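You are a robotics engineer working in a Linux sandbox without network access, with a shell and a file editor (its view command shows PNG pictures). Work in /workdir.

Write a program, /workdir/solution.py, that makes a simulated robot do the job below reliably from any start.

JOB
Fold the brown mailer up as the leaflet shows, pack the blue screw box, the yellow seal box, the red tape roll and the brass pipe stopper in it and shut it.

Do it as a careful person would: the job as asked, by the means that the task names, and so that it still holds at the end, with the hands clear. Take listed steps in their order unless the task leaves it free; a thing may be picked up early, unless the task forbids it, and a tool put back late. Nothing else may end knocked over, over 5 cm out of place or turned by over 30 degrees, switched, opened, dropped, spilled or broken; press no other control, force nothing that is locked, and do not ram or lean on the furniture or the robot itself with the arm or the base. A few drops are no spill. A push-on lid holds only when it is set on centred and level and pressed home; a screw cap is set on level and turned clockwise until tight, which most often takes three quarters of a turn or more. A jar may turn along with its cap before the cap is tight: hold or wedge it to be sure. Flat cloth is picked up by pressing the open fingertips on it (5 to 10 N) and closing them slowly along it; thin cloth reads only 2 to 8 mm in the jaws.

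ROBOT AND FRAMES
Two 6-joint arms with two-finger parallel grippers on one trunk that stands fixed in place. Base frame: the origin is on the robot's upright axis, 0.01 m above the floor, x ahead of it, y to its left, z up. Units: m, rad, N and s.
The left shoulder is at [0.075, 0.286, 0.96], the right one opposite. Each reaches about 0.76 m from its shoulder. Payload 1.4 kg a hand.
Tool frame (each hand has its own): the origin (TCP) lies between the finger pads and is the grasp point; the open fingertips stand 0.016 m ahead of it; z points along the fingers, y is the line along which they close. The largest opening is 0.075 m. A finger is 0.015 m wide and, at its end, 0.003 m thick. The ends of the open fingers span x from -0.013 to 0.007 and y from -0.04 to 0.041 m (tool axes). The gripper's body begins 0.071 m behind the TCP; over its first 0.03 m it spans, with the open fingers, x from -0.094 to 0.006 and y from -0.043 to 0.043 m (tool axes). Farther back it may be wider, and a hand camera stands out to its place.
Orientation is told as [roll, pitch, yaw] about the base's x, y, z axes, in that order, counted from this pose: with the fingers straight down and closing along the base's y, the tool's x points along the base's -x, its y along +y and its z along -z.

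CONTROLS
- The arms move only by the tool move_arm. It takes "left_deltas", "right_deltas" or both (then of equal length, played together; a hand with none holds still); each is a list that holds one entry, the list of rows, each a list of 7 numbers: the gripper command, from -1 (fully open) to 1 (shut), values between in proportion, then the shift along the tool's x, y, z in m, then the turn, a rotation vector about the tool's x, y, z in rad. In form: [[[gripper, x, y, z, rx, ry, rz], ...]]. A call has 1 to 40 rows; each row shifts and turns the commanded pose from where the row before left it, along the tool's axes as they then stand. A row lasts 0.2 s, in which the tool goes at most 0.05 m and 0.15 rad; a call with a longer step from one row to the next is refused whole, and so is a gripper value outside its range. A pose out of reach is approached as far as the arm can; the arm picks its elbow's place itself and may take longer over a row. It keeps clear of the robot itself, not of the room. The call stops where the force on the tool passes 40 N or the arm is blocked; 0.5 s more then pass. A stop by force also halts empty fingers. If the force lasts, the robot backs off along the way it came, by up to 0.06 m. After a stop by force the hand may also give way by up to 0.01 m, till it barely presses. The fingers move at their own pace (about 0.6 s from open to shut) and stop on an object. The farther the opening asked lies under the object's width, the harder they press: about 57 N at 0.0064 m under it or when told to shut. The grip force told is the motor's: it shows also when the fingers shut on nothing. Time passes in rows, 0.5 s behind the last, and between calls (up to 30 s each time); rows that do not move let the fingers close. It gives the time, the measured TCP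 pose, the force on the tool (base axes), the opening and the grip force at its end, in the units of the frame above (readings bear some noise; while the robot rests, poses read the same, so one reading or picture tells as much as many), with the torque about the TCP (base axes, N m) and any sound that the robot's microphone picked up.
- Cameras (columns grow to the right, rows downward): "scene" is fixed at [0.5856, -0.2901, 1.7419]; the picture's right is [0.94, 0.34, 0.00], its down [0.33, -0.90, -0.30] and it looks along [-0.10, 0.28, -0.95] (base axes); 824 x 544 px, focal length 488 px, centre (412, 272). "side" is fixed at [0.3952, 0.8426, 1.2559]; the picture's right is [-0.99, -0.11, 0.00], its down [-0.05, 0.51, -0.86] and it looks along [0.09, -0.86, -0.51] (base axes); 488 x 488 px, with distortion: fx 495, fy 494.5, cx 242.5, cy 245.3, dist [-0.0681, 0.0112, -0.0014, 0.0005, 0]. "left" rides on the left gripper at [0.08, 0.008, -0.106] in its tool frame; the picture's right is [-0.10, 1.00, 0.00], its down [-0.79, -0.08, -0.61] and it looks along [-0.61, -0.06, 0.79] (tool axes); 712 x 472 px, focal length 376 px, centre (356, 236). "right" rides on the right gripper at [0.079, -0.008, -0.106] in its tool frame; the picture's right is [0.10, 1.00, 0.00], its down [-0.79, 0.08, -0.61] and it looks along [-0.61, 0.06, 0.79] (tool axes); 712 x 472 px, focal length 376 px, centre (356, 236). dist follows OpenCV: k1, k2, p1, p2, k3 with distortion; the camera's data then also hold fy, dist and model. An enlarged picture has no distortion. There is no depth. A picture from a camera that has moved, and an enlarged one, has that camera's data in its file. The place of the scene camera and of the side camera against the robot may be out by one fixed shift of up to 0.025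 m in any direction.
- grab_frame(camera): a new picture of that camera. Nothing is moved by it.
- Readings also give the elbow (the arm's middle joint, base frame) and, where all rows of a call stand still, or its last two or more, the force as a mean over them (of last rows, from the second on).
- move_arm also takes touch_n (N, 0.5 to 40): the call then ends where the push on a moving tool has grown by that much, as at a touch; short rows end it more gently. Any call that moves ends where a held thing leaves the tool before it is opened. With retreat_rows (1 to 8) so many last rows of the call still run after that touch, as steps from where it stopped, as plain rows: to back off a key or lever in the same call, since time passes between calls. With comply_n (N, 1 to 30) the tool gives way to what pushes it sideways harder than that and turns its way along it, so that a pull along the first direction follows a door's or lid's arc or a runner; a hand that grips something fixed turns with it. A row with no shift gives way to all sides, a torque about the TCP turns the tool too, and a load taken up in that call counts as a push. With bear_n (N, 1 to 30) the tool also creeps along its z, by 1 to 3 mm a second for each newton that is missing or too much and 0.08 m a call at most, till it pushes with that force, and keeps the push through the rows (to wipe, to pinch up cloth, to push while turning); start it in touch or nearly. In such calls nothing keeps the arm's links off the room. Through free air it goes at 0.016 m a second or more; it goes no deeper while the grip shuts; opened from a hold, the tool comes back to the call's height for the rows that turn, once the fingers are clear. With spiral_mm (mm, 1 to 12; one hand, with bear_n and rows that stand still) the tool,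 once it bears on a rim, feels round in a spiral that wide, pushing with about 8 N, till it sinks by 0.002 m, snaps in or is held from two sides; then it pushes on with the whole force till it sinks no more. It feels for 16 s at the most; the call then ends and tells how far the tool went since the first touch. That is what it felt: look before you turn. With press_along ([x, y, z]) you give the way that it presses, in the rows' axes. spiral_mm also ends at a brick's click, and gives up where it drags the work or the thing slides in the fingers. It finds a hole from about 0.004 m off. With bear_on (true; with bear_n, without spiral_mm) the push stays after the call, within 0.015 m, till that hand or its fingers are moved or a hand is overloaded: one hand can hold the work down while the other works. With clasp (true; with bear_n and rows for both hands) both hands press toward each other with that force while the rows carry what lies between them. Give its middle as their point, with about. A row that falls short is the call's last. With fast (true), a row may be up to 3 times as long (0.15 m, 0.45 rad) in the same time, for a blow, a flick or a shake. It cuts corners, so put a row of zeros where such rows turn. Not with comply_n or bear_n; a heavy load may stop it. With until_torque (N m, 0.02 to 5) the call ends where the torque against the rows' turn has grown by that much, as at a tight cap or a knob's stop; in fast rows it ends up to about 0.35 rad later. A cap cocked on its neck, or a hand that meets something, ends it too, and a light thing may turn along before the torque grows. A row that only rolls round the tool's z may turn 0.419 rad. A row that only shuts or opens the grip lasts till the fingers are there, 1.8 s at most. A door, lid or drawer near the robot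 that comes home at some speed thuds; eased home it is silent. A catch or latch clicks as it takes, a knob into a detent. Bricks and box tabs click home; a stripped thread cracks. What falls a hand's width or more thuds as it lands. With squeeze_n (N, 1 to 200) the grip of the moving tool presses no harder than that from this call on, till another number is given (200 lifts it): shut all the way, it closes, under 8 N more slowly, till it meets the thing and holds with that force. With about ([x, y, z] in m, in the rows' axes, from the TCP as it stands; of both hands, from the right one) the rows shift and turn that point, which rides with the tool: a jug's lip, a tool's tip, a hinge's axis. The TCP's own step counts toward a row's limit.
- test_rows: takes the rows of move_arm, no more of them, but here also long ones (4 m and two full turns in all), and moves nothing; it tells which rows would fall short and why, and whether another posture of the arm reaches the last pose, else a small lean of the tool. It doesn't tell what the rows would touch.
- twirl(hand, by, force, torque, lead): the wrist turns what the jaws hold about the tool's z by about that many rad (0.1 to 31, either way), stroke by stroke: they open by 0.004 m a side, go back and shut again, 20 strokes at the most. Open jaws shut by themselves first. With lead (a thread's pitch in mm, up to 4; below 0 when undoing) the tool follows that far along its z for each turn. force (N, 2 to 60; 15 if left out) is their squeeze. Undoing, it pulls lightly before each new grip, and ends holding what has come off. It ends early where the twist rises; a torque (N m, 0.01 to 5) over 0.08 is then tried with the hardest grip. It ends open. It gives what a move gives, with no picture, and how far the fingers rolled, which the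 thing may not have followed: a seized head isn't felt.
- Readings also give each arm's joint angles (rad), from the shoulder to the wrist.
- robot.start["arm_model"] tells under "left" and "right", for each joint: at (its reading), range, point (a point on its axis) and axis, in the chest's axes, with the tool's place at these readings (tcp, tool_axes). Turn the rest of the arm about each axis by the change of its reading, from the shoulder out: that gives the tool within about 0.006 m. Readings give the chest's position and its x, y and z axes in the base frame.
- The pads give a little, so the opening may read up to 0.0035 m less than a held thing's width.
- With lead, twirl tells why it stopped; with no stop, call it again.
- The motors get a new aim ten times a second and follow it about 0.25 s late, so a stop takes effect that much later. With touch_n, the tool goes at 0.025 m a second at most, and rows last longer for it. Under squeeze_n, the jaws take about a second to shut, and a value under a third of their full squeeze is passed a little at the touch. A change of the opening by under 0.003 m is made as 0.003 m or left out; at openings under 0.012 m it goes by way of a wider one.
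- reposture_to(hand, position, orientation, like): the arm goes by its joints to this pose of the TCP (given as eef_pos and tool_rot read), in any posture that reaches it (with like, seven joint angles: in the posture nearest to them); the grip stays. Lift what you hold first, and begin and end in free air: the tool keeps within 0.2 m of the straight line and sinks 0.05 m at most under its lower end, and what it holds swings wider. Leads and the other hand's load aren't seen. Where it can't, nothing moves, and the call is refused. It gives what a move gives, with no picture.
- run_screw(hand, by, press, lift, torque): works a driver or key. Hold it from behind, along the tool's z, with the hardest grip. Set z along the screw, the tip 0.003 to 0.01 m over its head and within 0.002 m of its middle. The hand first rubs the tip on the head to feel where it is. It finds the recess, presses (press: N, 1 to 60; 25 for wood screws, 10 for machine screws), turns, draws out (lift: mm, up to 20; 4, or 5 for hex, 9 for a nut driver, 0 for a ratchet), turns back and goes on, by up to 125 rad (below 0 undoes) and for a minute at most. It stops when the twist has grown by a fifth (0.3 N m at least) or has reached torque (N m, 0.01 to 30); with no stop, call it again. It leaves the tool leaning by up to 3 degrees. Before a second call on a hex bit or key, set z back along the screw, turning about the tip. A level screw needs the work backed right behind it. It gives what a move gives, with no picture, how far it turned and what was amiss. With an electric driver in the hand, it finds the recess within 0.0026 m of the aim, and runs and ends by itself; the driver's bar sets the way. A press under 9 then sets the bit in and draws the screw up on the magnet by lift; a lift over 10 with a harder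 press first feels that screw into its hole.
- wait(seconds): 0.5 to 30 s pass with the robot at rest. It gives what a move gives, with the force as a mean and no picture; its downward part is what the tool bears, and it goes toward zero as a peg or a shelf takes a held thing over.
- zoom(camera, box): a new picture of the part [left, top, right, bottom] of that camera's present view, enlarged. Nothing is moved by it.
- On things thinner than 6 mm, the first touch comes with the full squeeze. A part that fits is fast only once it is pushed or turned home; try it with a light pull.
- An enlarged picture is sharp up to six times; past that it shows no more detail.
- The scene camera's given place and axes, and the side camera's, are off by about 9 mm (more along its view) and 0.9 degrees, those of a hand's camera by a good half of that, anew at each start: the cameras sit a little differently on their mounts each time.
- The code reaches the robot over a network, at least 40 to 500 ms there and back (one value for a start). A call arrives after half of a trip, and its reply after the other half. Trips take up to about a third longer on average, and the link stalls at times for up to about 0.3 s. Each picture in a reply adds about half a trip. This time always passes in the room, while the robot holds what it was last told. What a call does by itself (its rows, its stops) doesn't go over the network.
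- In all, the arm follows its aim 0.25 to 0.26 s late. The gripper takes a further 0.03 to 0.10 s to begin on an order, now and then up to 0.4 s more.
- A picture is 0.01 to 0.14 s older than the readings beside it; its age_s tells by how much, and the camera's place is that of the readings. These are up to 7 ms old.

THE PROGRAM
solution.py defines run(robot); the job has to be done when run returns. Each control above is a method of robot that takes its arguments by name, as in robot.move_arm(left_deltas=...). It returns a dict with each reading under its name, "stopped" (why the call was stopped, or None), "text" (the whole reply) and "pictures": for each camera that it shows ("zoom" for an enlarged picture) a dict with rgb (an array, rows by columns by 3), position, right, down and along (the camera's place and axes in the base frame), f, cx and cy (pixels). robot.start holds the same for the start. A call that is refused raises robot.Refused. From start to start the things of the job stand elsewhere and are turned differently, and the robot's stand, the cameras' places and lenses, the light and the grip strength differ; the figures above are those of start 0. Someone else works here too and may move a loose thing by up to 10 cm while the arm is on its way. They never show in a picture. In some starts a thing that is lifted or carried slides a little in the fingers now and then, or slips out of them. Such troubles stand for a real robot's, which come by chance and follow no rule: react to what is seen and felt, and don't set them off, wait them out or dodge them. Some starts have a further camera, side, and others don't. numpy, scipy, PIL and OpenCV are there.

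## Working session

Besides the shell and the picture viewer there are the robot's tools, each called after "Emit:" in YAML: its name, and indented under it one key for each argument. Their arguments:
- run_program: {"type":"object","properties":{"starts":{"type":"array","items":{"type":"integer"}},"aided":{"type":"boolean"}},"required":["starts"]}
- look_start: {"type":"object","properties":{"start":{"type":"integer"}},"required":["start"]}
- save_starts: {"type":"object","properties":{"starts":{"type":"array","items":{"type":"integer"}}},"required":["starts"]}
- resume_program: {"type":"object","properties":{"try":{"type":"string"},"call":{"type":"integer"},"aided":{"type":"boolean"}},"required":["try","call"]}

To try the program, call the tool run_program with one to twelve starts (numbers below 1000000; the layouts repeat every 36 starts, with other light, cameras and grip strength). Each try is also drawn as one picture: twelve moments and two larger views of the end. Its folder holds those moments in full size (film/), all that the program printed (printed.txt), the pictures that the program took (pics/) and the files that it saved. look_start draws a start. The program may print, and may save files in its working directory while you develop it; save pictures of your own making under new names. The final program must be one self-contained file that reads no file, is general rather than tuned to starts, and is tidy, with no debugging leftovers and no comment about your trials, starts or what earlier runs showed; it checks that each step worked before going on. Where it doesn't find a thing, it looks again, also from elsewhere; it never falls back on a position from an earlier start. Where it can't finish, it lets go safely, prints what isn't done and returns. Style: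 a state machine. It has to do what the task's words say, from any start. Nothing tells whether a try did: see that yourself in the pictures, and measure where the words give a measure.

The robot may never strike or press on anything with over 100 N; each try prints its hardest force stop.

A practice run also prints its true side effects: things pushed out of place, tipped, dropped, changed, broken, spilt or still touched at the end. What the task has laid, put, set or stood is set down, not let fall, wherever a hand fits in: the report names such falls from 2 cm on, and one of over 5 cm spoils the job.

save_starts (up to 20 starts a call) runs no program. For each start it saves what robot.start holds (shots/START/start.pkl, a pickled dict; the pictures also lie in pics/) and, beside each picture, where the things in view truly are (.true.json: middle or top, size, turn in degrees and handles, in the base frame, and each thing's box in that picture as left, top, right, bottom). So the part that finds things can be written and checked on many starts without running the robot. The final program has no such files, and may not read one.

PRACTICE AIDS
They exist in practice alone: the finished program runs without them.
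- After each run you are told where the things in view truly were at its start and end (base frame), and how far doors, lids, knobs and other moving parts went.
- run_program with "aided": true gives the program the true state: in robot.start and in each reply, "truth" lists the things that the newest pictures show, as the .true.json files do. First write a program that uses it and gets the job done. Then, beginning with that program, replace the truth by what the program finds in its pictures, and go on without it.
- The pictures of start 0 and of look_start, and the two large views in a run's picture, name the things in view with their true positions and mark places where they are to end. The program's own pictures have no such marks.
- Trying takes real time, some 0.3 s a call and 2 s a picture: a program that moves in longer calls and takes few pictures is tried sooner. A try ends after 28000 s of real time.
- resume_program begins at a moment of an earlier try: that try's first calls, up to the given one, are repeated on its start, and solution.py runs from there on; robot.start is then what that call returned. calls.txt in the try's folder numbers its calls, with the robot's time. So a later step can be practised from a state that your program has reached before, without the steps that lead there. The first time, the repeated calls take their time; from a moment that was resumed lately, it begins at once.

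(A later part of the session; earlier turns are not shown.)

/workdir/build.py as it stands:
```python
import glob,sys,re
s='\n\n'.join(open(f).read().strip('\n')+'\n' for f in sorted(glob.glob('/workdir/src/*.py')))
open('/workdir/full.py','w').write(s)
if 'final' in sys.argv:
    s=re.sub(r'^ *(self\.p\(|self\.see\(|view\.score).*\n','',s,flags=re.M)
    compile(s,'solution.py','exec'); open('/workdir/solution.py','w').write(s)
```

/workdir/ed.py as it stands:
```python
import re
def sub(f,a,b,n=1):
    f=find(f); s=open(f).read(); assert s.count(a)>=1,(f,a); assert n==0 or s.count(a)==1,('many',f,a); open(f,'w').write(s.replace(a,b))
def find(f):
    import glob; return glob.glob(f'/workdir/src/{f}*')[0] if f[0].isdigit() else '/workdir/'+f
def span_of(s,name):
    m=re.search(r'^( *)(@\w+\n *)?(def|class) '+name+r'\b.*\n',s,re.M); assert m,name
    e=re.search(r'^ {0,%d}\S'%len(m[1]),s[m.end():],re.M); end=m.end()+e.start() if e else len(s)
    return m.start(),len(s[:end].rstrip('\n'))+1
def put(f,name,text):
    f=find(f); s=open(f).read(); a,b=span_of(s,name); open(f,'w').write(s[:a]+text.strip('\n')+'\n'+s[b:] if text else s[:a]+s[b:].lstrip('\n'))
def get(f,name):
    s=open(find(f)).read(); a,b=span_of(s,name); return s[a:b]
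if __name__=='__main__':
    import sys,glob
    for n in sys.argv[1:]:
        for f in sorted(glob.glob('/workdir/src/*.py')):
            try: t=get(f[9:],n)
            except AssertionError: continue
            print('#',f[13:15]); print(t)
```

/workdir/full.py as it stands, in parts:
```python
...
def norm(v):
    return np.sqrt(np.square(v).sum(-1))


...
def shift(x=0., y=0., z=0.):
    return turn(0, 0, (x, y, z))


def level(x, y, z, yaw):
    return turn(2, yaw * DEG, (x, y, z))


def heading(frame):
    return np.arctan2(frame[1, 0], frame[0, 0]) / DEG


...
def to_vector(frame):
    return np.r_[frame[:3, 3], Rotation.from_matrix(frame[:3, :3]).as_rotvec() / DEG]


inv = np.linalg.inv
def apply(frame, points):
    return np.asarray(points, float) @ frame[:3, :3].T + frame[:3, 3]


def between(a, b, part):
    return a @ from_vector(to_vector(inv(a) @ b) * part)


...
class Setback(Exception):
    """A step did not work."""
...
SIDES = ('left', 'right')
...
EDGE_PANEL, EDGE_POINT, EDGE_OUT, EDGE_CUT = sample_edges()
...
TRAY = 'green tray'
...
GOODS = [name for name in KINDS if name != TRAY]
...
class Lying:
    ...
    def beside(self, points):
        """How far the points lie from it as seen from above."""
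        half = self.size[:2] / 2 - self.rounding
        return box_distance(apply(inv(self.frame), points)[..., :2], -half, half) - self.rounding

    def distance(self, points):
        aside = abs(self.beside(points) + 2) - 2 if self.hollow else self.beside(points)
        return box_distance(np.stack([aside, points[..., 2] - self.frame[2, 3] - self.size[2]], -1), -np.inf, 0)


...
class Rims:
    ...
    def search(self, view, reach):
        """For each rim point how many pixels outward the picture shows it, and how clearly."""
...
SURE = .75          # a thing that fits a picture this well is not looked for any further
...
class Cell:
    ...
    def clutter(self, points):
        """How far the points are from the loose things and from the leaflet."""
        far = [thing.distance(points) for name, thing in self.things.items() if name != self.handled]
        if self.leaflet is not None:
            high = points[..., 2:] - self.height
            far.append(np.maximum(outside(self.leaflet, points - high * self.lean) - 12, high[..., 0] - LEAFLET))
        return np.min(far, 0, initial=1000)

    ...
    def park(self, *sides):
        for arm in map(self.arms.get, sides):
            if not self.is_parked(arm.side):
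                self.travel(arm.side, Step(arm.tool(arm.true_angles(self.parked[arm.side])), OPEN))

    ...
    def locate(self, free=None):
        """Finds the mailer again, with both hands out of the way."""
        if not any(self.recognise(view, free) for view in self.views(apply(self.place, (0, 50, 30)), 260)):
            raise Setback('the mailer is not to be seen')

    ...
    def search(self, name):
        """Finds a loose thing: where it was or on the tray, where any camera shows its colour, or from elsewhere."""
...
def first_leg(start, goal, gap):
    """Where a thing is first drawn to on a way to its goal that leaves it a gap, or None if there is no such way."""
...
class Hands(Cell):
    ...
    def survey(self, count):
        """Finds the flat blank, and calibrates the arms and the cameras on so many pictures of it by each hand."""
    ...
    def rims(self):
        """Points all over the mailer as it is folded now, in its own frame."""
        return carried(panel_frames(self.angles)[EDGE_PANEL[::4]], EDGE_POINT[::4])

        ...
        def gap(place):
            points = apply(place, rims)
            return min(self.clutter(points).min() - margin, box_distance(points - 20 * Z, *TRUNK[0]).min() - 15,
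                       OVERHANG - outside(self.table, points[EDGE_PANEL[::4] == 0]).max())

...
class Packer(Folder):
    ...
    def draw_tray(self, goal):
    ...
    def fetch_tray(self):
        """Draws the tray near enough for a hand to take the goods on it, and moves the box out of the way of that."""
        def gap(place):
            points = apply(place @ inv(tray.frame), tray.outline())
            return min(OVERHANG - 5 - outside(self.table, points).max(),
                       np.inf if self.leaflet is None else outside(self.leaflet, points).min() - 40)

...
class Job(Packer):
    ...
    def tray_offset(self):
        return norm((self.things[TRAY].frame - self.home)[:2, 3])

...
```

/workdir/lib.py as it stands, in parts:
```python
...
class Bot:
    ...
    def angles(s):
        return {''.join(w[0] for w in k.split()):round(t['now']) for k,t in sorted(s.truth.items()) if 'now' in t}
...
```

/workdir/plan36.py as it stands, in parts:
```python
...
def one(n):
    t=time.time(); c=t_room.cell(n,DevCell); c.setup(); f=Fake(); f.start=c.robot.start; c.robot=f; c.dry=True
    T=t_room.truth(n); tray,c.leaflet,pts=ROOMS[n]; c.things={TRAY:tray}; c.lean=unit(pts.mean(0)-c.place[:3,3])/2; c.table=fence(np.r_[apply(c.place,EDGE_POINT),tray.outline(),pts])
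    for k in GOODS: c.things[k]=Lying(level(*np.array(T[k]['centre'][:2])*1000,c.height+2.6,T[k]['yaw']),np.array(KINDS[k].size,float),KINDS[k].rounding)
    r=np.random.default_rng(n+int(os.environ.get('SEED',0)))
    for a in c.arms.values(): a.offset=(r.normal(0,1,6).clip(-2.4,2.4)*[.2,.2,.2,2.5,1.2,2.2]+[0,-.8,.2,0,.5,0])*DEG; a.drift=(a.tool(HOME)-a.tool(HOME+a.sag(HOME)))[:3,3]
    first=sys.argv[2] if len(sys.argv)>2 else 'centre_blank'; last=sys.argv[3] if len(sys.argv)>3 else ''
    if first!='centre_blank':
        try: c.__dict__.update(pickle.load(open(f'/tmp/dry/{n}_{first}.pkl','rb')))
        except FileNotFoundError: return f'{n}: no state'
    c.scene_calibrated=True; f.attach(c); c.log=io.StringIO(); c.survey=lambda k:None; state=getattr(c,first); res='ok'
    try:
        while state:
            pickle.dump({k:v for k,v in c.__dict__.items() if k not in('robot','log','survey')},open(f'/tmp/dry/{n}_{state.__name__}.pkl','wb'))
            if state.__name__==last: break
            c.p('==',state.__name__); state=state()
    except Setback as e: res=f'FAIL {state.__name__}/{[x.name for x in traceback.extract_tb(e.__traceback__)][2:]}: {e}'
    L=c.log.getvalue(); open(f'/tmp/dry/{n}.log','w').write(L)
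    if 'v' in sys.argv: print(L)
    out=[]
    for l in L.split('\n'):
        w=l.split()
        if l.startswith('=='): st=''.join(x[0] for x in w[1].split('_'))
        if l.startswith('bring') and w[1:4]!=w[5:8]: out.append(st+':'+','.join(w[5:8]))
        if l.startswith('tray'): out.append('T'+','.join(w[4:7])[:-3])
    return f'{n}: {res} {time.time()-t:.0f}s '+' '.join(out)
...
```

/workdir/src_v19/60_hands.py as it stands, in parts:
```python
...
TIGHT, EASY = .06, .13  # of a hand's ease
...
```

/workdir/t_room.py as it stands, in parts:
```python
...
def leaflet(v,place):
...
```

```bash
cd /workdir && python3 - <<'F'
from ed import sub,put
sub('35',"""    hollow: bool = False

    def skin""","""    hollow: bool = False
    least: float = .62      # score at which it counts as found

    def skin""")
sub('35',"12, hollow=True)}","12, hollow=True, least=.5)}")
sub('35',"""    def distance(self, points):
        aside = abs(self.beside(points) + 2) - 2 if self.hollow else self.beside(points)""","""    def distance(self, points, solid=False):
        aside = abs(self.beside(points) + 2) - 2 if self.hollow and not solid else self.beside(points)""")
sub('40',"""    for stances, need in (([np.eye(4)], .62), ([turn""","""    for stances, need in (([np.eye(4)], kind.least), ([turn""")
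sub('50',"""    def clutter(self, points):
        \"\"\"How far the points are from the loose things and from the leaflet.\"\"\"
        far = [thing.distance(points) for""","""    def clutter(self, points, solid=False):
        \"\"\"How far the points are from the loose things and from the leaflet; solid counts the tray's inside too.\"\"\"
        far = [thing.distance(points, solid) for""")
sub('60',"""GAUGING = [""","""STRIDE = 70             # a dragged blank strays the more, the farther it goes in one go
# by how much a way bulges out along x and y, and which part of the turn is made before that
DETOURS = [(0, 0, .5), (-30, 0, .5), (0, 30, .5), (0, -30, .5), *product([-45], (35, 0), (.5, 1, 0))]
GAUGING = [""")
sub('60','''def first_leg(start, goal, gap):
    """Where a thing is first drawn to on a way to its goal that leaves it a gap, or None if there is no such way."""
    need = min(0, gap(start)) - 8
    for x, y in ((0, 0), (-30, 0), (0, 30), (0, -30), (-45, 35)):
        middle = shift(x, y) @ between(start, goal, .5)
        if all(gap(between(middle, end, part)) >= need for part, end in product((0, .25, .5, .75), (start, goal))):
''','''def first_leg(start, goal, gap, slacks=(8,)):
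    """Where a thing is first drawn to on a way to its goal that leaves it its gap but for a slack, or None."""
    need = min(0, gap(start))
    for slack, (x, y, turned) in product(slacks, DETOURS):
        middle = level(*(start + goal)[:3, 3] / 2 + (x, y, 0), heading(between(start, goal, turned)))
        if all(gap(between(middle, end, part)) >= need - slack for part, end in product((0, .25, .5, .75), (start, goal))):
''')
sub('60',"""        \"\"\"Finds the tray and the leaflet; the table is known to be there between them and the blank.\"\"\"
        self.search(TRAY)
""","""        \"\"\"Finds the leaflet; the table is known to be there between it, the tray and the blank.\"\"\"
""")
sub('60',"return min(self.clutter(points).min() - margin,","return min(self.clutter(points, True).min() - margin,")
sub('60','''        for _ in range(5):
            if goal is None or norm(to_vector(inv(goal) @ self.place)[[0, 1, 5]] / (9, 9, 3)) < 1:
                break
            leg = first_leg(self.place, goal, gap)
            (self.tow if self.angles.get('front wall', 0) > 70 else self.slide)(goal if leg is None else leg)
            self.locate()
''','''        for _ in range(8):
            if goal is None or norm(to_vector(inv(goal) @ self.place)[[0, 1, 5]] / (9, 9, 3)) < 1:
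                break
            start, leg = self.place, first_leg(self.place, goal, gap, (8, 14, 20, np.inf))
            (self.tow if self.angles.get('front wall', 0) > 70 else self.slide)(leg)
            self.locate()
            self.p(' at', fm(to_vector(self.place)[[0,1,5]],0), 'berth', fm(self.berth(start, self.place),0))
            if self.berth(start, self.place) < 0:
                self.search(TRAY)
''')
sub('60','''    def covered(self):''','''    def berth(self, start, goal):
        """The least distance of the mailer from other things on the straight way between two places."""
        return min(self.clutter(apply(between(start, goal, part), self.rims()), True).min() for part in np.linspace(0, 1, 9))

    def covered(self):''')
sub('60','''        for share in (1, .6, .6, .6):
''','''        stride = (STRIDE + 2.5 * max(0, self.berth(self.place, goal))) / norm(apply(goal - self.place, EDGE_POINT)).max()
        for share in (min(1, stride), .6, .6, .6):
''')
sub('60',"self.p('slide', share,","self.p('slide', fm(share,2),")
sub('90','''    home = None     # where the tray stood
''','''    home = None     # the tray as it stood
''')
sub('90','''    def find_blank(self):
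        self.survey(3)
''','''    def find_tray(self, slack=np.inf):
        """Finds the tray. Its home is where it is first seen well, or where someone has moved it by more than slack."""
        last = self.things.get(TRAY)
        if self.search(TRAY):
            tray = self.things[TRAY]
            if not self.home or not self.tries and (self.home.score < min(SURE, tray.score)
                                                    or norm((tray.frame - last.frame)[:2, 3]) > slack):
                self.home = tray
                self.p('home', fm(to_vector(tray.frame)[[0,1,5]],0))

    def find_blank(self):
        self.survey(3)
        self.find_tray()
''')
sub('90','''        if self.search(TRAY):
            self.home = self.things[TRAY].frame
        return self.lift_edges''','''        self.find_tray()
        return self.lift_edges''')
sub('90','''    def tray_offset(self):
        return norm((self.things[TRAY].frame - self.home)[:2, 3])

''','')
sub('90','''        for name in (TRAY, *GOODS):
            self.search(name)
        if TRAY in self.things:
            if self.home is None or not self.tries and self.tray_offset() > 40:     # someone has moved it
                self.home = self.things[TRAY].frame
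            self.fetch_tray()''','''        self.find_tray(40)
        for name in GOODS:
            self.search(name)
        if TRAY in self.things:
            self.fetch_tray()''')
sub('90','''    def return_tray(self):
        if self.home is not None and self.search(TRAY) and self.tray_offset() > 15:
            frame = self.things[TRAY].frame
            self.draw_tray(level(*self.home[:3, 3], heading(frame) + (heading(self.home) - heading(frame) + 90) % 180 - 90))
        return self.fold_right_wing''','''    def draw_home(self, slack):
        """Draws the tray back unless it is within slack, in mm and degrees, of its home."""
        if self.home:
            self.search(TRAY)
            frame, home = self.things[TRAY].frame, self.home.frame
            turned = (heading(home) - heading(frame) + 90) % 180 - 90
            if np.hypot(norm((home - frame)[:2, 3]), turned) > slack:
                self.draw_tray(level(*home[:3, 3], heading(frame) + turned))

    def return_tray(self):
        self.draw_home(15)
        return self.fold_right_wing''')
sub('90','''            raise Setback('the lid does not stay shut')
''','''            raise Setback('the lid does not stay shut')
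        return self.tidy_up

    def tidy_up(self):
        self.draw_home(28)
        self.park(*SIDES)
''')
F
python3 build.py; python3 ed.py apply between level heading; sed -i 's/c.scene_calibrated=True; f.attach(c)/c.home=c.home or tray; c.scene_calibrated=True; f.attach(c)/' plan36.py; time SEED=0 OMP_NUM_THREADS=1 timeout 500 python3 plan36.py "[28,1,4,20,30,2]"; grep -a "bring\|slide\| at \|tow" /tmp/dry/28.log | cut -c1-60
```

```text
# 10
def apply(frame, points):
    return np.asarray(points, float) @ frame[:3, :3].T + frame[:3, 3]

# 10
def between(a, b, part):
    return a @ from_vector(to_vector(inv(a) @ b) * part)

# 10
def level(x, y, z, yaw):
    return turn(2, yaw * DEG, (x, y, z))

# 10
def heading(frame):
    return np.arctan2(frame[1, 0], frame[0, 0]) / DEG

28: ok 81s cb:345,110,-56 sf:335,190,-38 tfe:395,116,-84 bt:False,0.03 bt:365,252,-39 T479,46,ri T619,-34,ri frw:380,82,-80 sb:385,82,-98
1: ok 93s cb:295,78,-44 le:295,78,-68 sf:325,78,-26 sf:305,62,-56 cbw:315,46,-44 tfe:425,100,-84 bt:375,90,-96 T537,-170,ri T577,-154,ri frw:370,50,-80 sb:365,50,-98
4: ok 54s cb:325,142,-44 le:345,190,-50 sf:335,158,-38 tfe:425,116,-84 bt:325,252,-39 T536,131,l T666,83,l frw:420,130,-80 sb:375,130,-98
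20: ok 91s cb:375,110,-50 tfe:425,100,-84 bt:375,122,-84 T543,-143,ri T623,-159,ri frw:370,50,-80 sb:365,50,-98
30: ok 77s cb:315,158,-50 le:325,158,-62 sf:315,142,-32 sf:325,158,-50 tfe:385,100,-90 bt:375,106,-102 T515,-95,ri T585,-79,ri frw:370,50,-80 sb:365,50,-98
2: ok 48s cb:385,110,-50 le:385,110,-56 cbw:385,110,-44 tfe:425,100,-84 bt:375,106,-96 T546,-103,ri T696,-199,ri frw:370,50,-80 sb:365,50,-98
bring 338 215 -26 -> 345 110 -56 1.00
slide 0.67 0.31 (array([-60., 175.]), -15) (array([195.,   0
 at 310 203 -46 berth 16
slide 1.00 0.21 (array([-40.,  90.]), 0) (array([195.,   0.]
 at 298 157 -51 berth 19
slide 1.00 0.31 (array([-60., 175.]), -15) (array([195.,   0
 at 345 110 -56 berth 18
bring 345 110 -56 -> 335 190 -38 0.14
slide 1.00 0.26 (array([-60., 175.]), -15) (array([130.,   0
 at 295 185 -56 berth 19
slide 1.00 0.26 (array([-60., 175.]), -15) (array([130.,   0
 at 335 190 -38 berth 20
bring 335 190 -38 -> 395 116 -84 1.00
tow 1 left 0 0.50
 at 320 188 -61 berth 20
tow 1 left 0 0.50
 at 395 116 -84 berth 20
== bring_tray
bring 395 116 -84 -> False 0.03
bring 395 116 -84 -> 365 252 -39 0.04
tow 1 left 0 0.50
 at 365 252 -39 berth 39
bring 365 252 -39 -> 380 82 -80 0.15
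tow 1 left 0 0.46
 at 380 82 -80 berth 43
bring 381 82 -80 -> 385 82 -98 0.17
tow 1 left 0 0.46
 at 385 82 -98 berth 47
real	3m52.086s
user	7m16.526s
sys	0m1.218s
```

```bash
cd /workdir && (SEED=0 OMP_NUM_THREADS=1 nohup nice python3 plan36.py "[n for n in range(36) if n not in (28,1,4,20,30,2)]" > /tmp/plan_v20.txt 2>&1 &) ; sleep 3; ./fr 3 "DevCell.lift_edges=lambda c:None"; grep -a "== .*return_tray\|== .*bring_tray" runs/152_start1021/log.txt runs/152_start1028/log.txt
```

```text
runs/152_start1021/log.txt:== 399 bring_tray
runs/152_start1021/log.txt:== 522 return_tray
runs/152_start1028/log.txt:== 342 bring_tray
runs/152_start1028/log.txt:== 453 return_tray
```

Emit:
run_program:
  starts: [1036,1009,1038]

```text
start 1036: the program ran to its end; ended at 525 s after 175 calls; force stops 0; side effects: none; picture: runs/154_start1036/film.png
truly, at the start (base frame, m): brown mailer middle [0.338, 0.215, 0.761], turned -26.0 degrees; blue screw box middle [0.598, -0.052, 0.771], turned -145.0 degrees; brown mailer inside top [0.34, 0.219, 0.762], turned -26.0 degrees; yellow seal box middle [0.68, -0.069, 0.771], turned -145.0 degrees; red tape roll middle [0.619, 0.037, 0.771], turned -149.0 degrees; brass pipe stopper middle [0.551, 0.005, 0.773], turned -149.0 degrees; brown mailer front wall middle [0.3, 0.135, 0.761], turned to 0.0 degrees (shut 90.0, open 0.0); brown mailer back wall middle [0.377, 0.295, 0.761], turned to -0.0 degrees (shut 90.0, open 0.0); brown mailer right outer wall middle [0.452, 0.161, 0.761], turned to -0.0 degrees (shut 90.0, open 0.0); brown mailer left outer wall middle [0.225, 0.27, 0.761], turned to -0.0 degrees (shut 90.0, open 0.0); brown mailer right front ear middle [0.404, 0.086, 0.761], turned to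 -0.0 degrees (shut 90.0, open 0.0); brown mailer left front ear middle [0.197, 0.186, 0.761], turned to -0.0 degrees (shut 90.0, open 0.0); brown mailer right back ear middle [0.48, 0.244, 0.761], turned to 0.0 degrees (shut 90.0, open 0.0); brown mailer left back ear middle [0.273, 0.344, 0.761], turned to 0.0 degrees (shut 90.0, open 0.0); brown mailer right wall top middle [0.484, 0.145, 0.761], turned to 0.0 degrees (shut 90.0, open 0.0); brown mailer left wall top middle [0.192, 0.285, 0.761], turned to 0.0 degrees (shut 90.0, open 0.0)
truly, at the end (base frame, m): brown mailer middle [0.356, 0.109, 0.761], turned -56.0 degrees; blue screw box middle [0.605, -0.064, 0.771], turned -142.0 degrees; brown mailer inside top [0.359, 0.112, 0.763], turned -56.0 degrees; yellow seal box middle [0.689, -0.077, 0.771], turned -142.0 degrees; red tape roll middle [0.622, 0.025, 0.771], turned -146.0 degrees; brass pipe stopper middle [0.556, -0.009, 0.773], turned -146.0 degrees; brown mailer left inner wall middle [0.246, 0.273, 0.761], turned to 0.0 degrees (shut 90.0, open 0.0); brown mailer left wall top middle [0.266, 0.244, 0.761], turned to 0.0 degrees (shut 90.0, open 0.0); brown mailer left outer wall middle [0.286, 0.214, 0.761], turned to 0.0 degrees (shut 90.0, open 0.0); brown mailer left front ear middle [0.219, 0.157, 0.761], turned to 0.0 degrees (shut 90.0, open 0.0); brown mailer left back ear middle [0.365, 0.254, 0.761], turned to 0.1 degrees (shut 90.0, open 0.0); brown mailer left lid wing middle [0.444, 0.295, 0.761], turned to 0.2 degrees (shut 90.0, open 0.0); brown mailer front wall middle [0.282, 0.06, 0.761], turned to 0.0 degrees (shut 90.0, open 0.0); brown mailer back wall middle [0.43, 0.159, 0.761], turned to -0.0 degrees (shut 90.0, open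 0.0)
truly, parts that move: brown mailer front wall turns from 90 (shut) to 0 (open) degrees: 0 at the start, 0 to 0 on the way, 0 at the end; brown mailer back wall turns from 90 (shut) to 0 (open) degrees: -0 at the start, -0.1 to -0 on the way, -0 at the end; brown mailer right outer wall turns from 90 (shut) to 0 (open) degrees: -0 at the start, -0 to -0 on the way, 0 at the end; brown mailer left outer wall turns from 90 (shut) to 0 (open) degrees: -0 at the start, -0 to -0 on the way, 0 at the end; brown mailer right front ear turns from 90 (shut) to 0 (open) degrees: -0 at the start, -0 to -0 on the way, 0 at the end; brown mailer left front ear turns from 90 (shut) to 0 (open) degrees: -0 at the start, -0 to -0 on the way, 0 at the end; brown mailer right back ear turns from 90 (shut) to 0 (open) degrees: 0 at the start, 0 to 0 on the way, 0 at the end; brown mailer left back ear turns from 90 (shut) to 0 (open) degrees: 0 at the start, 0 to 0.1 on the way, 0.1 at the end
The mailer is folded, packed and shut.

start 1009: the program ran to its end; ended at 336 s after 101 calls; force stops 0; side effects: none; picture: runs/154_start1009/film.png
truly, at the start (base frame, m): brown mailer middle [0.246, 0.128, 0.746], turned -75.0 degrees; blue screw box middle [0.552, -0.145, 0.757], turned 165.0 degrees; brown mailer inside top [0.249, 0.129, 0.748], turned -75.0 degrees; yellow seal box middle [0.592, -0.22, 0.757], turned 165.0 degrees; red tape roll middle [0.634, -0.105, 0.757], turned 161.0 degrees; brass pipe stopper middle [0.567, -0.073, 0.759], turned 161.0 degrees; brown mailer back wall middle [0.332, 0.152, 0.746], turned to -0.0 degrees (shut 90.0, open 0.0); brown mailer right back ear middle [0.361, 0.041, 0.746], turned to 0.0 degrees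 (shut 90.0, open 0.0); brown mailer lid middle [0.416, 0.175, 0.746], turned to -0.0 degrees (shut 90.0, open 0.0); brown mailer right outer wall middle [0.279, 0.007, 0.746], turned to -0.0 degrees (shut 90.0, open 0.0); brown mailer left back ear middle [0.299, 0.262, 0.746], turned to 0.0 degrees (shut 90.0, open 0.0); brown mailer right lid wing middle [0.444, 0.073, 0.746], turned to 0.0 degrees (shut 90.0, open 0.0); brown mailer front wall middle [0.16, 0.104, 0.746], turned to 0.0 degrees (shut 90.0, open 0.0); brown mailer left outer wall middle [0.212, 0.25, 0.746], turned to -0.0 degrees (shut 90.0, open 0.0); brown mailer right wall top middle [0.289, -0.028, 0.746], turned to 0.0 degrees (shut 90.0, open 0.0); brown mailer left lid wing middle [0.387, 0.277, 0.746], turned to 0.0 degrees (shut 90.0, open 0.0)
truly, at the end (base frame, m): brown mailer middle [0.298, 0.062, 0.746], turned -49.0 degrees; blue screw box middle [0.552, -0.145, 0.757], turned 165.0 degrees; brown mailer inside top [0.302, 0.065, 0.748], turned -49.0 degrees; yellow seal box middle [0.592, -0.22, 0.757], turned 165.0 degrees; red tape roll middle [0.634, -0.105, 0.757], turned 161.0 degrees; brass pipe stopper middle [0.567, -0.073, 0.759], turned 161.0 degrees; brown mailer left inner wall middle [0.17, 0.212, 0.746], turned to 0.0 degrees (shut 90.0, open 0.0); brown mailer left wall top middle [0.193, 0.185, 0.746], turned to 0.0 degrees (shut 90.0, open 0.0); brown mailer left back ear middle [0.29, 0.207, 0.746], turned to 0.1 degrees (shut 90.0, open 0.0); brown mailer left lid wing middle [0.363, 0.258, 0.746], turned to 0.1 degrees (shut 90.0, open 0.0); brown mailer left outer wall middle [0.216, 0.158, 0.746], turned to 0.0 degrees (shut 90.0, open 0.0); brown mailer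 left front ear middle [0.157, 0.092, 0.746], turned to 0.0 degrees (shut 90.0, open 0.0); brown mailer back wall middle [0.366, 0.12, 0.746], turned to 0.0 degrees (shut 90.0, open 0.0); brown mailer lid middle [0.432, 0.177, 0.746], turned to -0.0 degrees (shut 90.0, open 0.0); brown mailer right front ear middle [0.307, -0.082, 0.746], turned to 0.0 degrees (shut 90.0, open 0.0); brown mailer tuck flap middle [0.496, 0.232, 0.746], turned to 0.1 degrees (shut 90.0, open 0.0)
truly, parts that move: brown mailer back wall turns from 90 (shut) to 0 (open) degrees: -0 at the start, -0 to -0 on the way, 0 at the end; brown mailer right back ear turns from 90 (shut) to 0 (open) degrees: 0 at the start, 0 to 0 on the way, 0 at the end; brown mailer lid turns from 90 (shut) to 0 (open) degrees: -0 at the start, -0 to -0 on the way, -0 at the end; brown mailer right outer wall turns from 90 (shut) to 0 (open) degrees: -0 at the start, -0 to -0 on the way, 0 at the end; brown mailer left back ear turns from 90 (shut) to 0 (open) degrees: 0 at the start, 0 to 0.1 on the way, 0.1 at the end; brown mailer right lid wing turns from 90 (shut) to 0 (open) degrees: 0 at the start, 0 to 0 on the way, 0 at the end; brown mailer front wall turns from 90 (shut) to 0 (open) degrees: 0 at the start, 0 to 0 on the way, 0 at the end; brown mailer left outer wall turns from 90 (shut) to 0 (open) degrees: -0 at the start, -0 to -0 on the way, 0 at the end
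The mailer is folded, packed and shut.

start 1038: the program ran to its end; ended at 282 s after 101 calls; force stops 0; side effects: none; picture: runs/154_start1038/film.png
truly, at the start (base frame, m): brown mailer middle [0.319, 0.12, 0.757], turned -70.0 degrees; blue screw box middle [0.576, -0.108, 0.768], turned -114.0 degrees; brown mailer inside top [0.322, 0.121, 0.759], turned -70.0 degrees; yellow seal box middle [0.656, -0.08, 0.768], turned -114.0 degrees; red tape roll middle [0.549, -0.021, 0.768], turned -118.0 degrees; brass pipe stopper middle [0.507, -0.082, 0.77], turned -118.0 degrees; brown mailer front wall middle [0.235, 0.09, 0.757], turned to 0.0 degrees (shut 90.0, open 0.0); brown mailer left outer wall middle [0.275, 0.238, 0.757], turned to -0.0 degrees (shut 90.0, open 0.0); brown mailer right inner wall middle [0.386, -0.065, 0.757], turned to 0.0 degrees (shut 90.0, open 0.0); brown mailer back wall middle [0.402, 0.15, 0.757], turned to -0.0 degrees (shut 90.0, open 0.0); brown mailer left front ear middle [0.197, 0.198, 0.757], turned to -0.0 degrees (shut 90.0, open 0.0); brown mailer right front ear middle [0.276, -0.018, 0.757], turned to -0.0 degrees (shut 90.0, open 0.0); brown mailer right wall top middle [0.374, -0.032, 0.757], turned to 0.0 degrees (shut 90.0, open 0.0); brown mailer left back ear middle [0.362, 0.258, 0.757], turned to 0.0 degrees (shut 90.0, open 0.0); brown mailer left wall top middle [0.263, 0.272, 0.757], turned to 0.0 degrees (shut 90.0, open 0.0); brown mailer right outer wall middle [0.362, 0.002, 0.757], turned to -0.0 degrees (shut 90.0, open 0.0)
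truly, at the end (base frame, m): brown mailer middle [0.307, 0.144, 0.757], turned -52.0 degrees; blue screw box middle [0.576, -0.108, 0.768], turned -114.0 degrees; brown mailer inside top [0.31, 0.146, 0.759], turned -52.0 degrees; yellow seal box middle [0.656, -0.08, 0.768], turned -114.0 degrees; red tape roll middle [0.549, -0.021, 0.768], turned -118.0 degrees; brass pipe stopper middle [0.507, -0.082, 0.77], turned -118.0 degrees; brown mailer left inner wall middle [0.185, 0.299, 0.757], turned to -0.0 degrees (shut 90.0, open 0.0); brown mailer left wall top middle [0.207, 0.271, 0.757], turned to -0.0 degrees (shut 90.0, open 0.0); brown mailer left outer wall middle [0.229, 0.243, 0.757], turned to 0.0 degrees (shut 90.0, open 0.0); brown mailer left back ear middle [0.305, 0.289, 0.757], turned to 0.0 degrees (shut 90.0, open 0.0); brown mailer left front ear middle [0.167, 0.18, 0.757], turned to 0.0 degrees (shut 90.0, open 0.0); brown mailer left lid wing middle [0.38, 0.336, 0.757], turned to 0.1 degrees (shut 90.0, open 0.0); brown mailer back wall middle [0.377, 0.199, 0.757], turned to -0.0 degrees (shut 90.0, open 0.0); brown mailer lid middle [0.446, 0.253, 0.757], turned to 0.0 degrees (shut 90.0, open 0.0); brown mailer front wall middle [0.237, 0.089, 0.757], turned to 0.0 degrees (shut 90.0, open 0.0); brown mailer tuck flap middle [0.511, 0.305, 0.757], turned to 0.0 degrees (shut 90.0, open 0.0)
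truly, parts that move: brown mailer front wall turns from 90 (shut) to 0 (open) degrees: 0 at the start, 0 to 0 on the way, 0 at the end; brown mailer left outer wall turns from 90 (shut) to 0 (open) degrees: -0 at the start, -0 to -0 on the way, 0 at the end; brown mailer right inner wall turns from 90 (shut) to 0 (open) degrees: 0 at the start, 0 to 0.2 on the way, 0.1 at the end; brown mailer back wall turns from 90 (shut) to 0 (open) degrees: -0 at the start, -0 to -0 on the way, -0 at the end; brown mailer left front ear turns from 90 (shut) to 0 (open) degrees: -0 at the start, -0 to -0 on the way, 0 at the end; brown mailer right front ear turns from 90 (shut) to 0 (open) degrees: -0 at the start, -0 to -0 on the way, 0 at the end; brown mailer right wall top turns from 90 (shut) to 0 (open) degrees: 0 at the start, -0.2 to 0 on the way, -0.1 at the end; brown mailer left back ear turns from 90 (shut) to 0 (open) degrees: 0 at the start, 0 to 0 on the way, 0 at the end
The mailer is folded, packed and shut.
```

```bash
cd /workdir && grep -a -v "land in" runs/154_start1036/log.txt | sed 's/array//g' | cut -c1-100 | head -90; cat /tmp/plan_v20.txt | cut -c1-150
```

```text
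== 0 find_blank
V0 c4 0.93/479 d -4 -15 31 0 | 
survey [3, 3] 337 215 762 -25 0.2 0.3 0.1 | 0.4 0.5 0.2 |
V1 c20 0.92/477 d 0 -11 20 0 | 
search 22 green tray 621 -28 91 |
home 621 -28 -148
== 23 centre_blank
V2 c24 0.93/482 d -0 -0 0 -0 | 
bring 337 215 -25 -> 355 110 -56 1.00
slide 0.56 0.28 (([-60., 175.]), -15) (([195.,   0.]), -45)
 lag 20 -9 19 | -5 -4 12 |
 lag 8 3 16 | 1 2 15 |
 lag 8 3 14 | 1 2 20 |
V3 c38 0.94/507 d 35 12 0 14 | 
 at 351 191 -28 berth 1
slide 0.46 0.31 (([-60., 175.]), -15) (([195.,   0.]), -45)
 lag 21 -11 18 | 2 -3 23 |
 lag 19 -10 18 | 0 1 16 |
 lag -3 9 13 | 1 1 17 |
V4 c52 0.94/509 d 16 15 0 12 | 
 at 353 189 -29 berth -3
search 53 green tray 624 -33 91 |
slide 0.51 0.31 (([-60., 175.]), -15) (([195.,   0.]), -45)
 lag 21 -13 18 | -2 -6 16 |
 lag 7 2 14 | -2 2 13 |
 lag 7 3 14 | 0 1 12 |
V5 c67 0.95/515 d 21 15 0 12 | 
 at 356 183 -31 berth -4
search 68 green tray 628 -39 91 |
slide 0.55 0.26 (([-60., 175.]), -15) (([130.,   0.]), -30)
 lag 10 -2 14 | -15 -10 17 |
 lag 6 4 15 | 1 -0 15 |
 lag 6 4 17 | 1 0 16 |
  c82 travel err 1.3 2.5 3.3 -0.6 -0.1 -0.4
V6 c83 0.93/488 d 8 -3 0 4 | 
 at 335 175 -40 berth 2
slide 1.00 0.31 (([-60., 175.]), -15) (([195.,   0.]), -30)
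 lag 8 -3 18 | -12 -8 16 |
 lag 7 2 16 | 2 -1 15 |
 lag 8 2 15 | 3 -0 16 |
  c96 travel err -0.4 2.6 3.1 -0.5 -0.0 -0.8
V7 c97 0.94/470 d 8 -1 0 3 | 
 at 304 170 -53 berth 11
slide 1.00 0.31 (([-60., 175.]), -15) (([195.,   0.]), -15)
 lag 15 -6 13 | 6 -12 21 |
 lag 4 3 12 | -1 -0 18 |
 lag 4 4 15 | -2 -1 18 |
  c110 travel err 0.5 2.5 3.6 -0.4 0.2 -0.8
V8 c111 0.94/542 d -15 0 0 1 | 
 at 347 123 -55 berth 8
slide 1.00 0.31 (([-60., 175.]), -15) (([195.,   0.]), -15)
 lag 13 -12 16 | 3 -11 21 |
 lag 5 -0 14 | 0 2 18 |
 lag 3 3 14 | 0 5 16 |
  c124 travel err 0.1 4.4 3.1 -0.4 -0.0 -0.8
V9 c125 0.94/541 d -0 0 0 -0 | 
 at 355 110 -56 berth 8
== 125 calibrate_arms
V10 c127 0.94/542 d 0 -0 0 -0 | 
  c145 travel err 5.0 0.6 1.8 0.2 0.1 -0.5
  c147 travel err 1.6 3.7 0.7 0.1 0.2 -0.3
  c151 travel err 4.9 -0.6 0.8 -0.1 0.1 -0.5
  c155 travel err 4.8 1.3 1.8 -0.1 -0.3 -0.8
  c157 travel err 4.2 -2.1 2.8 0.5 -0.2 -0.5
  c161 travel err -1.2 4.5 3.2 -0.6 0.1 -0.8
survey [8, 6] 356 110 762 -56 0.5 0.4 0.3 | 0.6 0.9 0.8 |
V11 c163 0.94/539 d -1 -0 0 -0 | 
choose left 1 0 0 0 0 ease 0.60
choose right -1 15 0 0 0 ease 0.28
  c170 travel err 4.2 -1.9 0.2 -0.1 -0.1 -0.4
  c174 travel err -0.9 4.2 2.3 -0.5 0.1 -0.6
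search 175 green tray 629 -39 91 |
== 175 <lambda>
0: ok 94s cb:375,94,-50 tfe:425,100,-84 bt:False,0.03 bt:False,0.03 bt:False,0.03 bt:375,220,-45 T477,-37,ri T637,-181,ri frw:370,50,-80 sb:365,50,-98
3: ok 51s cb:345,110,-50 sf:335,78,-50 cbw:335,94,-38 tfe:405,116,-84 bt:False,0.03 bt:False,0.03 bt:False,0.03 bt:375,220,-45 T489,5,ri T609,-75,ri f
5: ok 103s cb:295,62,-50 le:295,62,-74 le:295,62,-50 sf:325,78,-26 sf:285,78,-68 cbw:315,46,-32 tfe:425,100,-84 bt:375,90,-96 frw:370,50,-80 sb:365,34
6: ok 56s cb:355,158,-50 cbw:325,126,-38 tfe:415,84,-84 bt:375,90,-96 T573,-147,ri T593,-131,ri frw:370,50,-80 sb:365,50,-98
7: ok 49s cb:365,126,-50 cbw:375,110,-50 tfe:415,100,-84 bt:365,122,-102 T488,-60,ri T638,-108,ri frw:370,50,-80 sb:365,50,-98
8: ok 44s cb:385,110,-50 le:365,110,-50 tfe:425,116,-84 bt:375,90,-96 T549,-180,ri T589,-180,ri frw:370,50,-80 sb:365,50,-98
9: ok 51s cb:345,110,-50 sf:355,94,-38 sf:325,126,-50 tfe:415,116,-84 bt:375,90,-96 T507,-101,ri T587,-117,ri frw:370,50,-80 sb:365,50,-98
10: ok 94s cb:345,78,-56 sf:325,142,-32 sf:335,126,-56 cbw:315,110,-44 tfe:415,100,-84 bt:False,0.03 bt:False,0.03 bt:375,220,-45 T520,30,ri T640,-50,
11: ok 46s cb:385,126,-50 tfe:425,100,-84 bt:375,106,-96 T530,-113,ri T650,-145,ri frw:370,50,-80 sb:365,50,-98
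12: ok 36s cb:385,110,-50 tfe:425,100,-84 bt:375,90,-96 T523,-159,ri T633,-175,ri frw:370,50,-80 sb:365,50,-98
13: ok 73s cb:345,126,-50 sf:345,126,-44 sf:355,126,-56 cbw:345,126,-38 tfe:425,100,-84 bt:False,0.03 bt:False,0.03 bt:345,252,-45 T481,43,ri T651,-53
14: ok 40s cb:385,110,-50 le:385,126,-56 cbw:385,110,-44 tfe:425,100,-84 bt:375,90,-96 T557,-181,ri T627,-197,ri frw:370,50,-80 sb:365,50,-98
15: ok 55s cb:355,94,-56 sf:345,94,-44 sf:375,46,-50 tfe:425,100,-84 bt:395,90,-96 T589,-199,ri T649,-199,ri frw:370,50,-80 sb:365,50,-98
16: ok 61s cb:375,94,-56 cbw:335,110,-44 tfe:425,100,-84 bt:False,0.03 bt:345,252,-45 T495,65,ri T665,-47,ri frw:390,82,-80 sb:385,82,-104
17: ok 28s cb:385,110,-50 tfe:425,100,-84 bt:375,90,-96 T574,-160,ri T724,-176,ri frw:370,50,-80 sb:365,50,-98
18: ok 29s cb:375,158,-50 tfe:405,100,-84 bt:375,90,-96 T530,-138,ri T570,-138,ri frw:370,50,-80 sb:365,50,-98
19: ok 123s cb:355,126,-56 sf:355,174,-14 cbw:335,126,-38 tfe:425,100,-84 bt:False,0.03 bt:345,268,-51 T475,44,ri T645,-52,ri frw:380,50,-80 sb:365,66
21: ok 85s cb:365,94,-50 sf:405,30,-56 tfe:425,100,-84 bt:375,90,-96 T549,-136,ri T689,-200,ri frw:370,50,-80 sb:365,50,-98
22: ok 28s cb:385,126,-50 tfe:405,100,-84 T525,-144,ri T615,-160,ri sb:365,50,-98
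23: ok 41s cb:365,126,-50 tfe:415,100,-84 bt:365,122,-90 T493,-47,ri T633,-95,ri frw:370,50,-80 sb:365,50,-98
24: ok 48s cb:375,126,-50 tfe:425,100,-84 bt:345,236,-39 T530,96,ri T680,64,ri frw:390,82,-80 sb:375,98,-98
```

```bash
cd /workdir && python3 - <<'F'
import glob,re,numpy as np,collections
E=collections.defaultdict(list)
for d in sorted(glob.glob('runs/1[0-5]*')):
    try: L=open(d+'/log.txt',errors='ignore').read().split('\n')
    except: continue
    if int(d[5:8])<107 or 'start112' in d: continue
    for i,l in enumerate(L):
        if l.startswith('slide'):
            v=list(map(float,re.findall(r'-?\d+\.?\d*',l)))
            if len(v)!=8: continue
            for m in L[i+1:i+25]:
                if m.startswith('!!'): break
                if m.startswith('V'):
                    x,y,z,a=map(float,m.split()[4:8]); a=np.radians(a)
                    for s,(px,py,p) in zip('LR',(v[2:5],v[5:8])): E[s,p].append(np.hypot(x-a*py,y+a*px))
                    break
for k in sorted(E): print(k,len(E[k]),np.percentile(E[k],[50,75,90,100]).round())
F
```

```text
('L', -15.0) 109 [ 5. 12. 18. 25.]
('L', 0.0) 19 [ 6. 16. 27. 33.]
('L', 15.0) 19 [17. 24. 31. 32.]
('R', -45.0) 5 [69. 70. 70. 71.]
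('R', -30.0) 30 [12. 17. 28. 36.]
('R', -15.0) 109 [ 5.  9. 21. 52.]
('R', 0.0) 3 [25. 32. 36. 38.]
```

```bash
cd /workdir && cut -c1-40 /tmp/plan_v20.txt | awk '{print $1,$2}' | tr '\n' ' '; pgrep -f plan36 | wc -l; grep -n "range(-45, 16, 15)" src/60_hands.py; python3 - <<'F'
from ed import sub,put
sub('60',"dragging, [side], range(-45, 16, 15), [1])[:1] if jaws.ease > TIGHT]","dragging, [side], (-32, -24, DRAG, 0, 15), [1])[:1] if jaws.ease > TIGHT]")
sub('60',"""            ease, *hands = max(pairs, key=lambda pair: pair[0], default=[0])
            if ease > .1:
                break""","""            _, *hands = max((pair for pair in pairs if pair[0] > .1), default=[0],
                            key=lambda pair: pair[0] - sum(abs(jaws.pitch - DRAG) for jaws in pair[1:]) / 250)
            if hands:
                break""")
sub('60',"fm(share,2), fm(ease,2),","fm(share,2), fm(_,2),")
sub('60',"""STRIDE = 70 ""","""DRAG = -15              # the pitch at which a fingertip has the best hold on the card
STRIDE = 70 """)
F
python3 build.py; python3 ed.py slide; ./fr 3 "DevCell.calibrate_arms=lambda c:None"
```

```text
0: ok 3: ok 5: ok 6: ok 7: ok 8: ok 9: ok 10: ok 11: ok 12: ok 13: ok 14: ok 15: ok 16: ok 17: ok 18: ok 19: ok 21: ok 22: ok 23: ok 24: ok 25: ok 26: ok 27: ok 29: ok 31: ok 32: ok 33: ok 34: ok 35: ok 0
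365:                                              dragging, [side], range(-45, 16, 15), [1])[:1] if jaws.ease > TIGHT]
# 60
    def slide(self, goal):
        """Drags the blank over the table with a fingertip of each hand, as far toward the goal as they reach."""
        def dragging(jaws):
            first = jaws(0, 10, 0, 0, FACE)
            places = [between(self.place, goal, part) for part in np.linspace(0, 1, 5)]
            track = [apply(place, jaws.local[:3, 3]) for place in places]
            return [first.back(70, 10)] + [
                replace(first.moved(shift(*point - track[0])), force=5 * unit(point - last) - 14 * Z, place=place)
                for last, point, place in zip(track[:1] + track, track, places)]
        frames = panel_frames(self.angles)
        spots = [spot for spot in np.r_[DRAGGED, DRAGGED * [-1, 1, 1]]
                 if frames[panel_at(spot)][2, 2] > .999 and outside(self.table, apply(goal, spot)) < OVERHANG / 2]
        stride = (STRIDE + 2.5 * max(0, self.berth(self.place, goal))) / norm(apply(goal - self.place, EDGE_POINT)).max()
        for share in (min(1, stride), .6, .6, .6):
            goal = between(self.place, goal, share)
            able = [[jaws for spot in spots
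                     for jaws in self.options([axes(spot, cross(apply(inv(self.place), arm.shoulder) - spot, Z), Z)],
                                              dragging, [side], (-32, -24, DRAG, 0, 15), [1])[:1] if jaws.ease > TIGHT]
                    for side, arm in self.arms.items()]
            pairs = [(min(norm(left.local[:2, 3] - right.local[:2, 3]) / 1000, left.ease,
                          self.ease('right', dragging(right), self.sweep('left', dragging(left)))), left, right)
                     for left, right in product(*able)]
            _, *hands = max((pair for pair in pairs if pair[0] > .1), default=[0],
                            key=lambda pair: pair[0] - sum(abs(jaws.pitch - DRAG) for jaws in pair[1:]) / 250)
            if hands:
                break
        else:
            raise Setback('the hands cannot drag the blank')
        self.p('slide', fm(share,2), fm(_,2), *[(jaws.local[:2, 3], jaws.pitch) for jaws in hands])
        self.park('right')
        for jaws in hands:
            self.travel(jaws.side, dragging(jaws)[0])
            jaws.land(0, 10, 0, 0)
        self.haul({jaws.side: dragging(jaws)[1:] for jaws in hands})
        self.place = goal
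        for side in SIDES:
            self.withdraw(side)
```

```bash
cd /workdir && cat solution.py && (SEED=3 OMP_NUM_THREADS=1 nohup nice python3 plan36.py "range(36)" centre_blank crease_back_wall > /tmp/plan_v20b.txt 2>&1 &) ; sleep 2
```

```text
import sys; sys.path.insert(0,'/workdir')
from devx import *
def run(robot):
    c=make(robot); DevCell.calibrate_arms=lambda c:None
    go(c,'find_blank',3)
```

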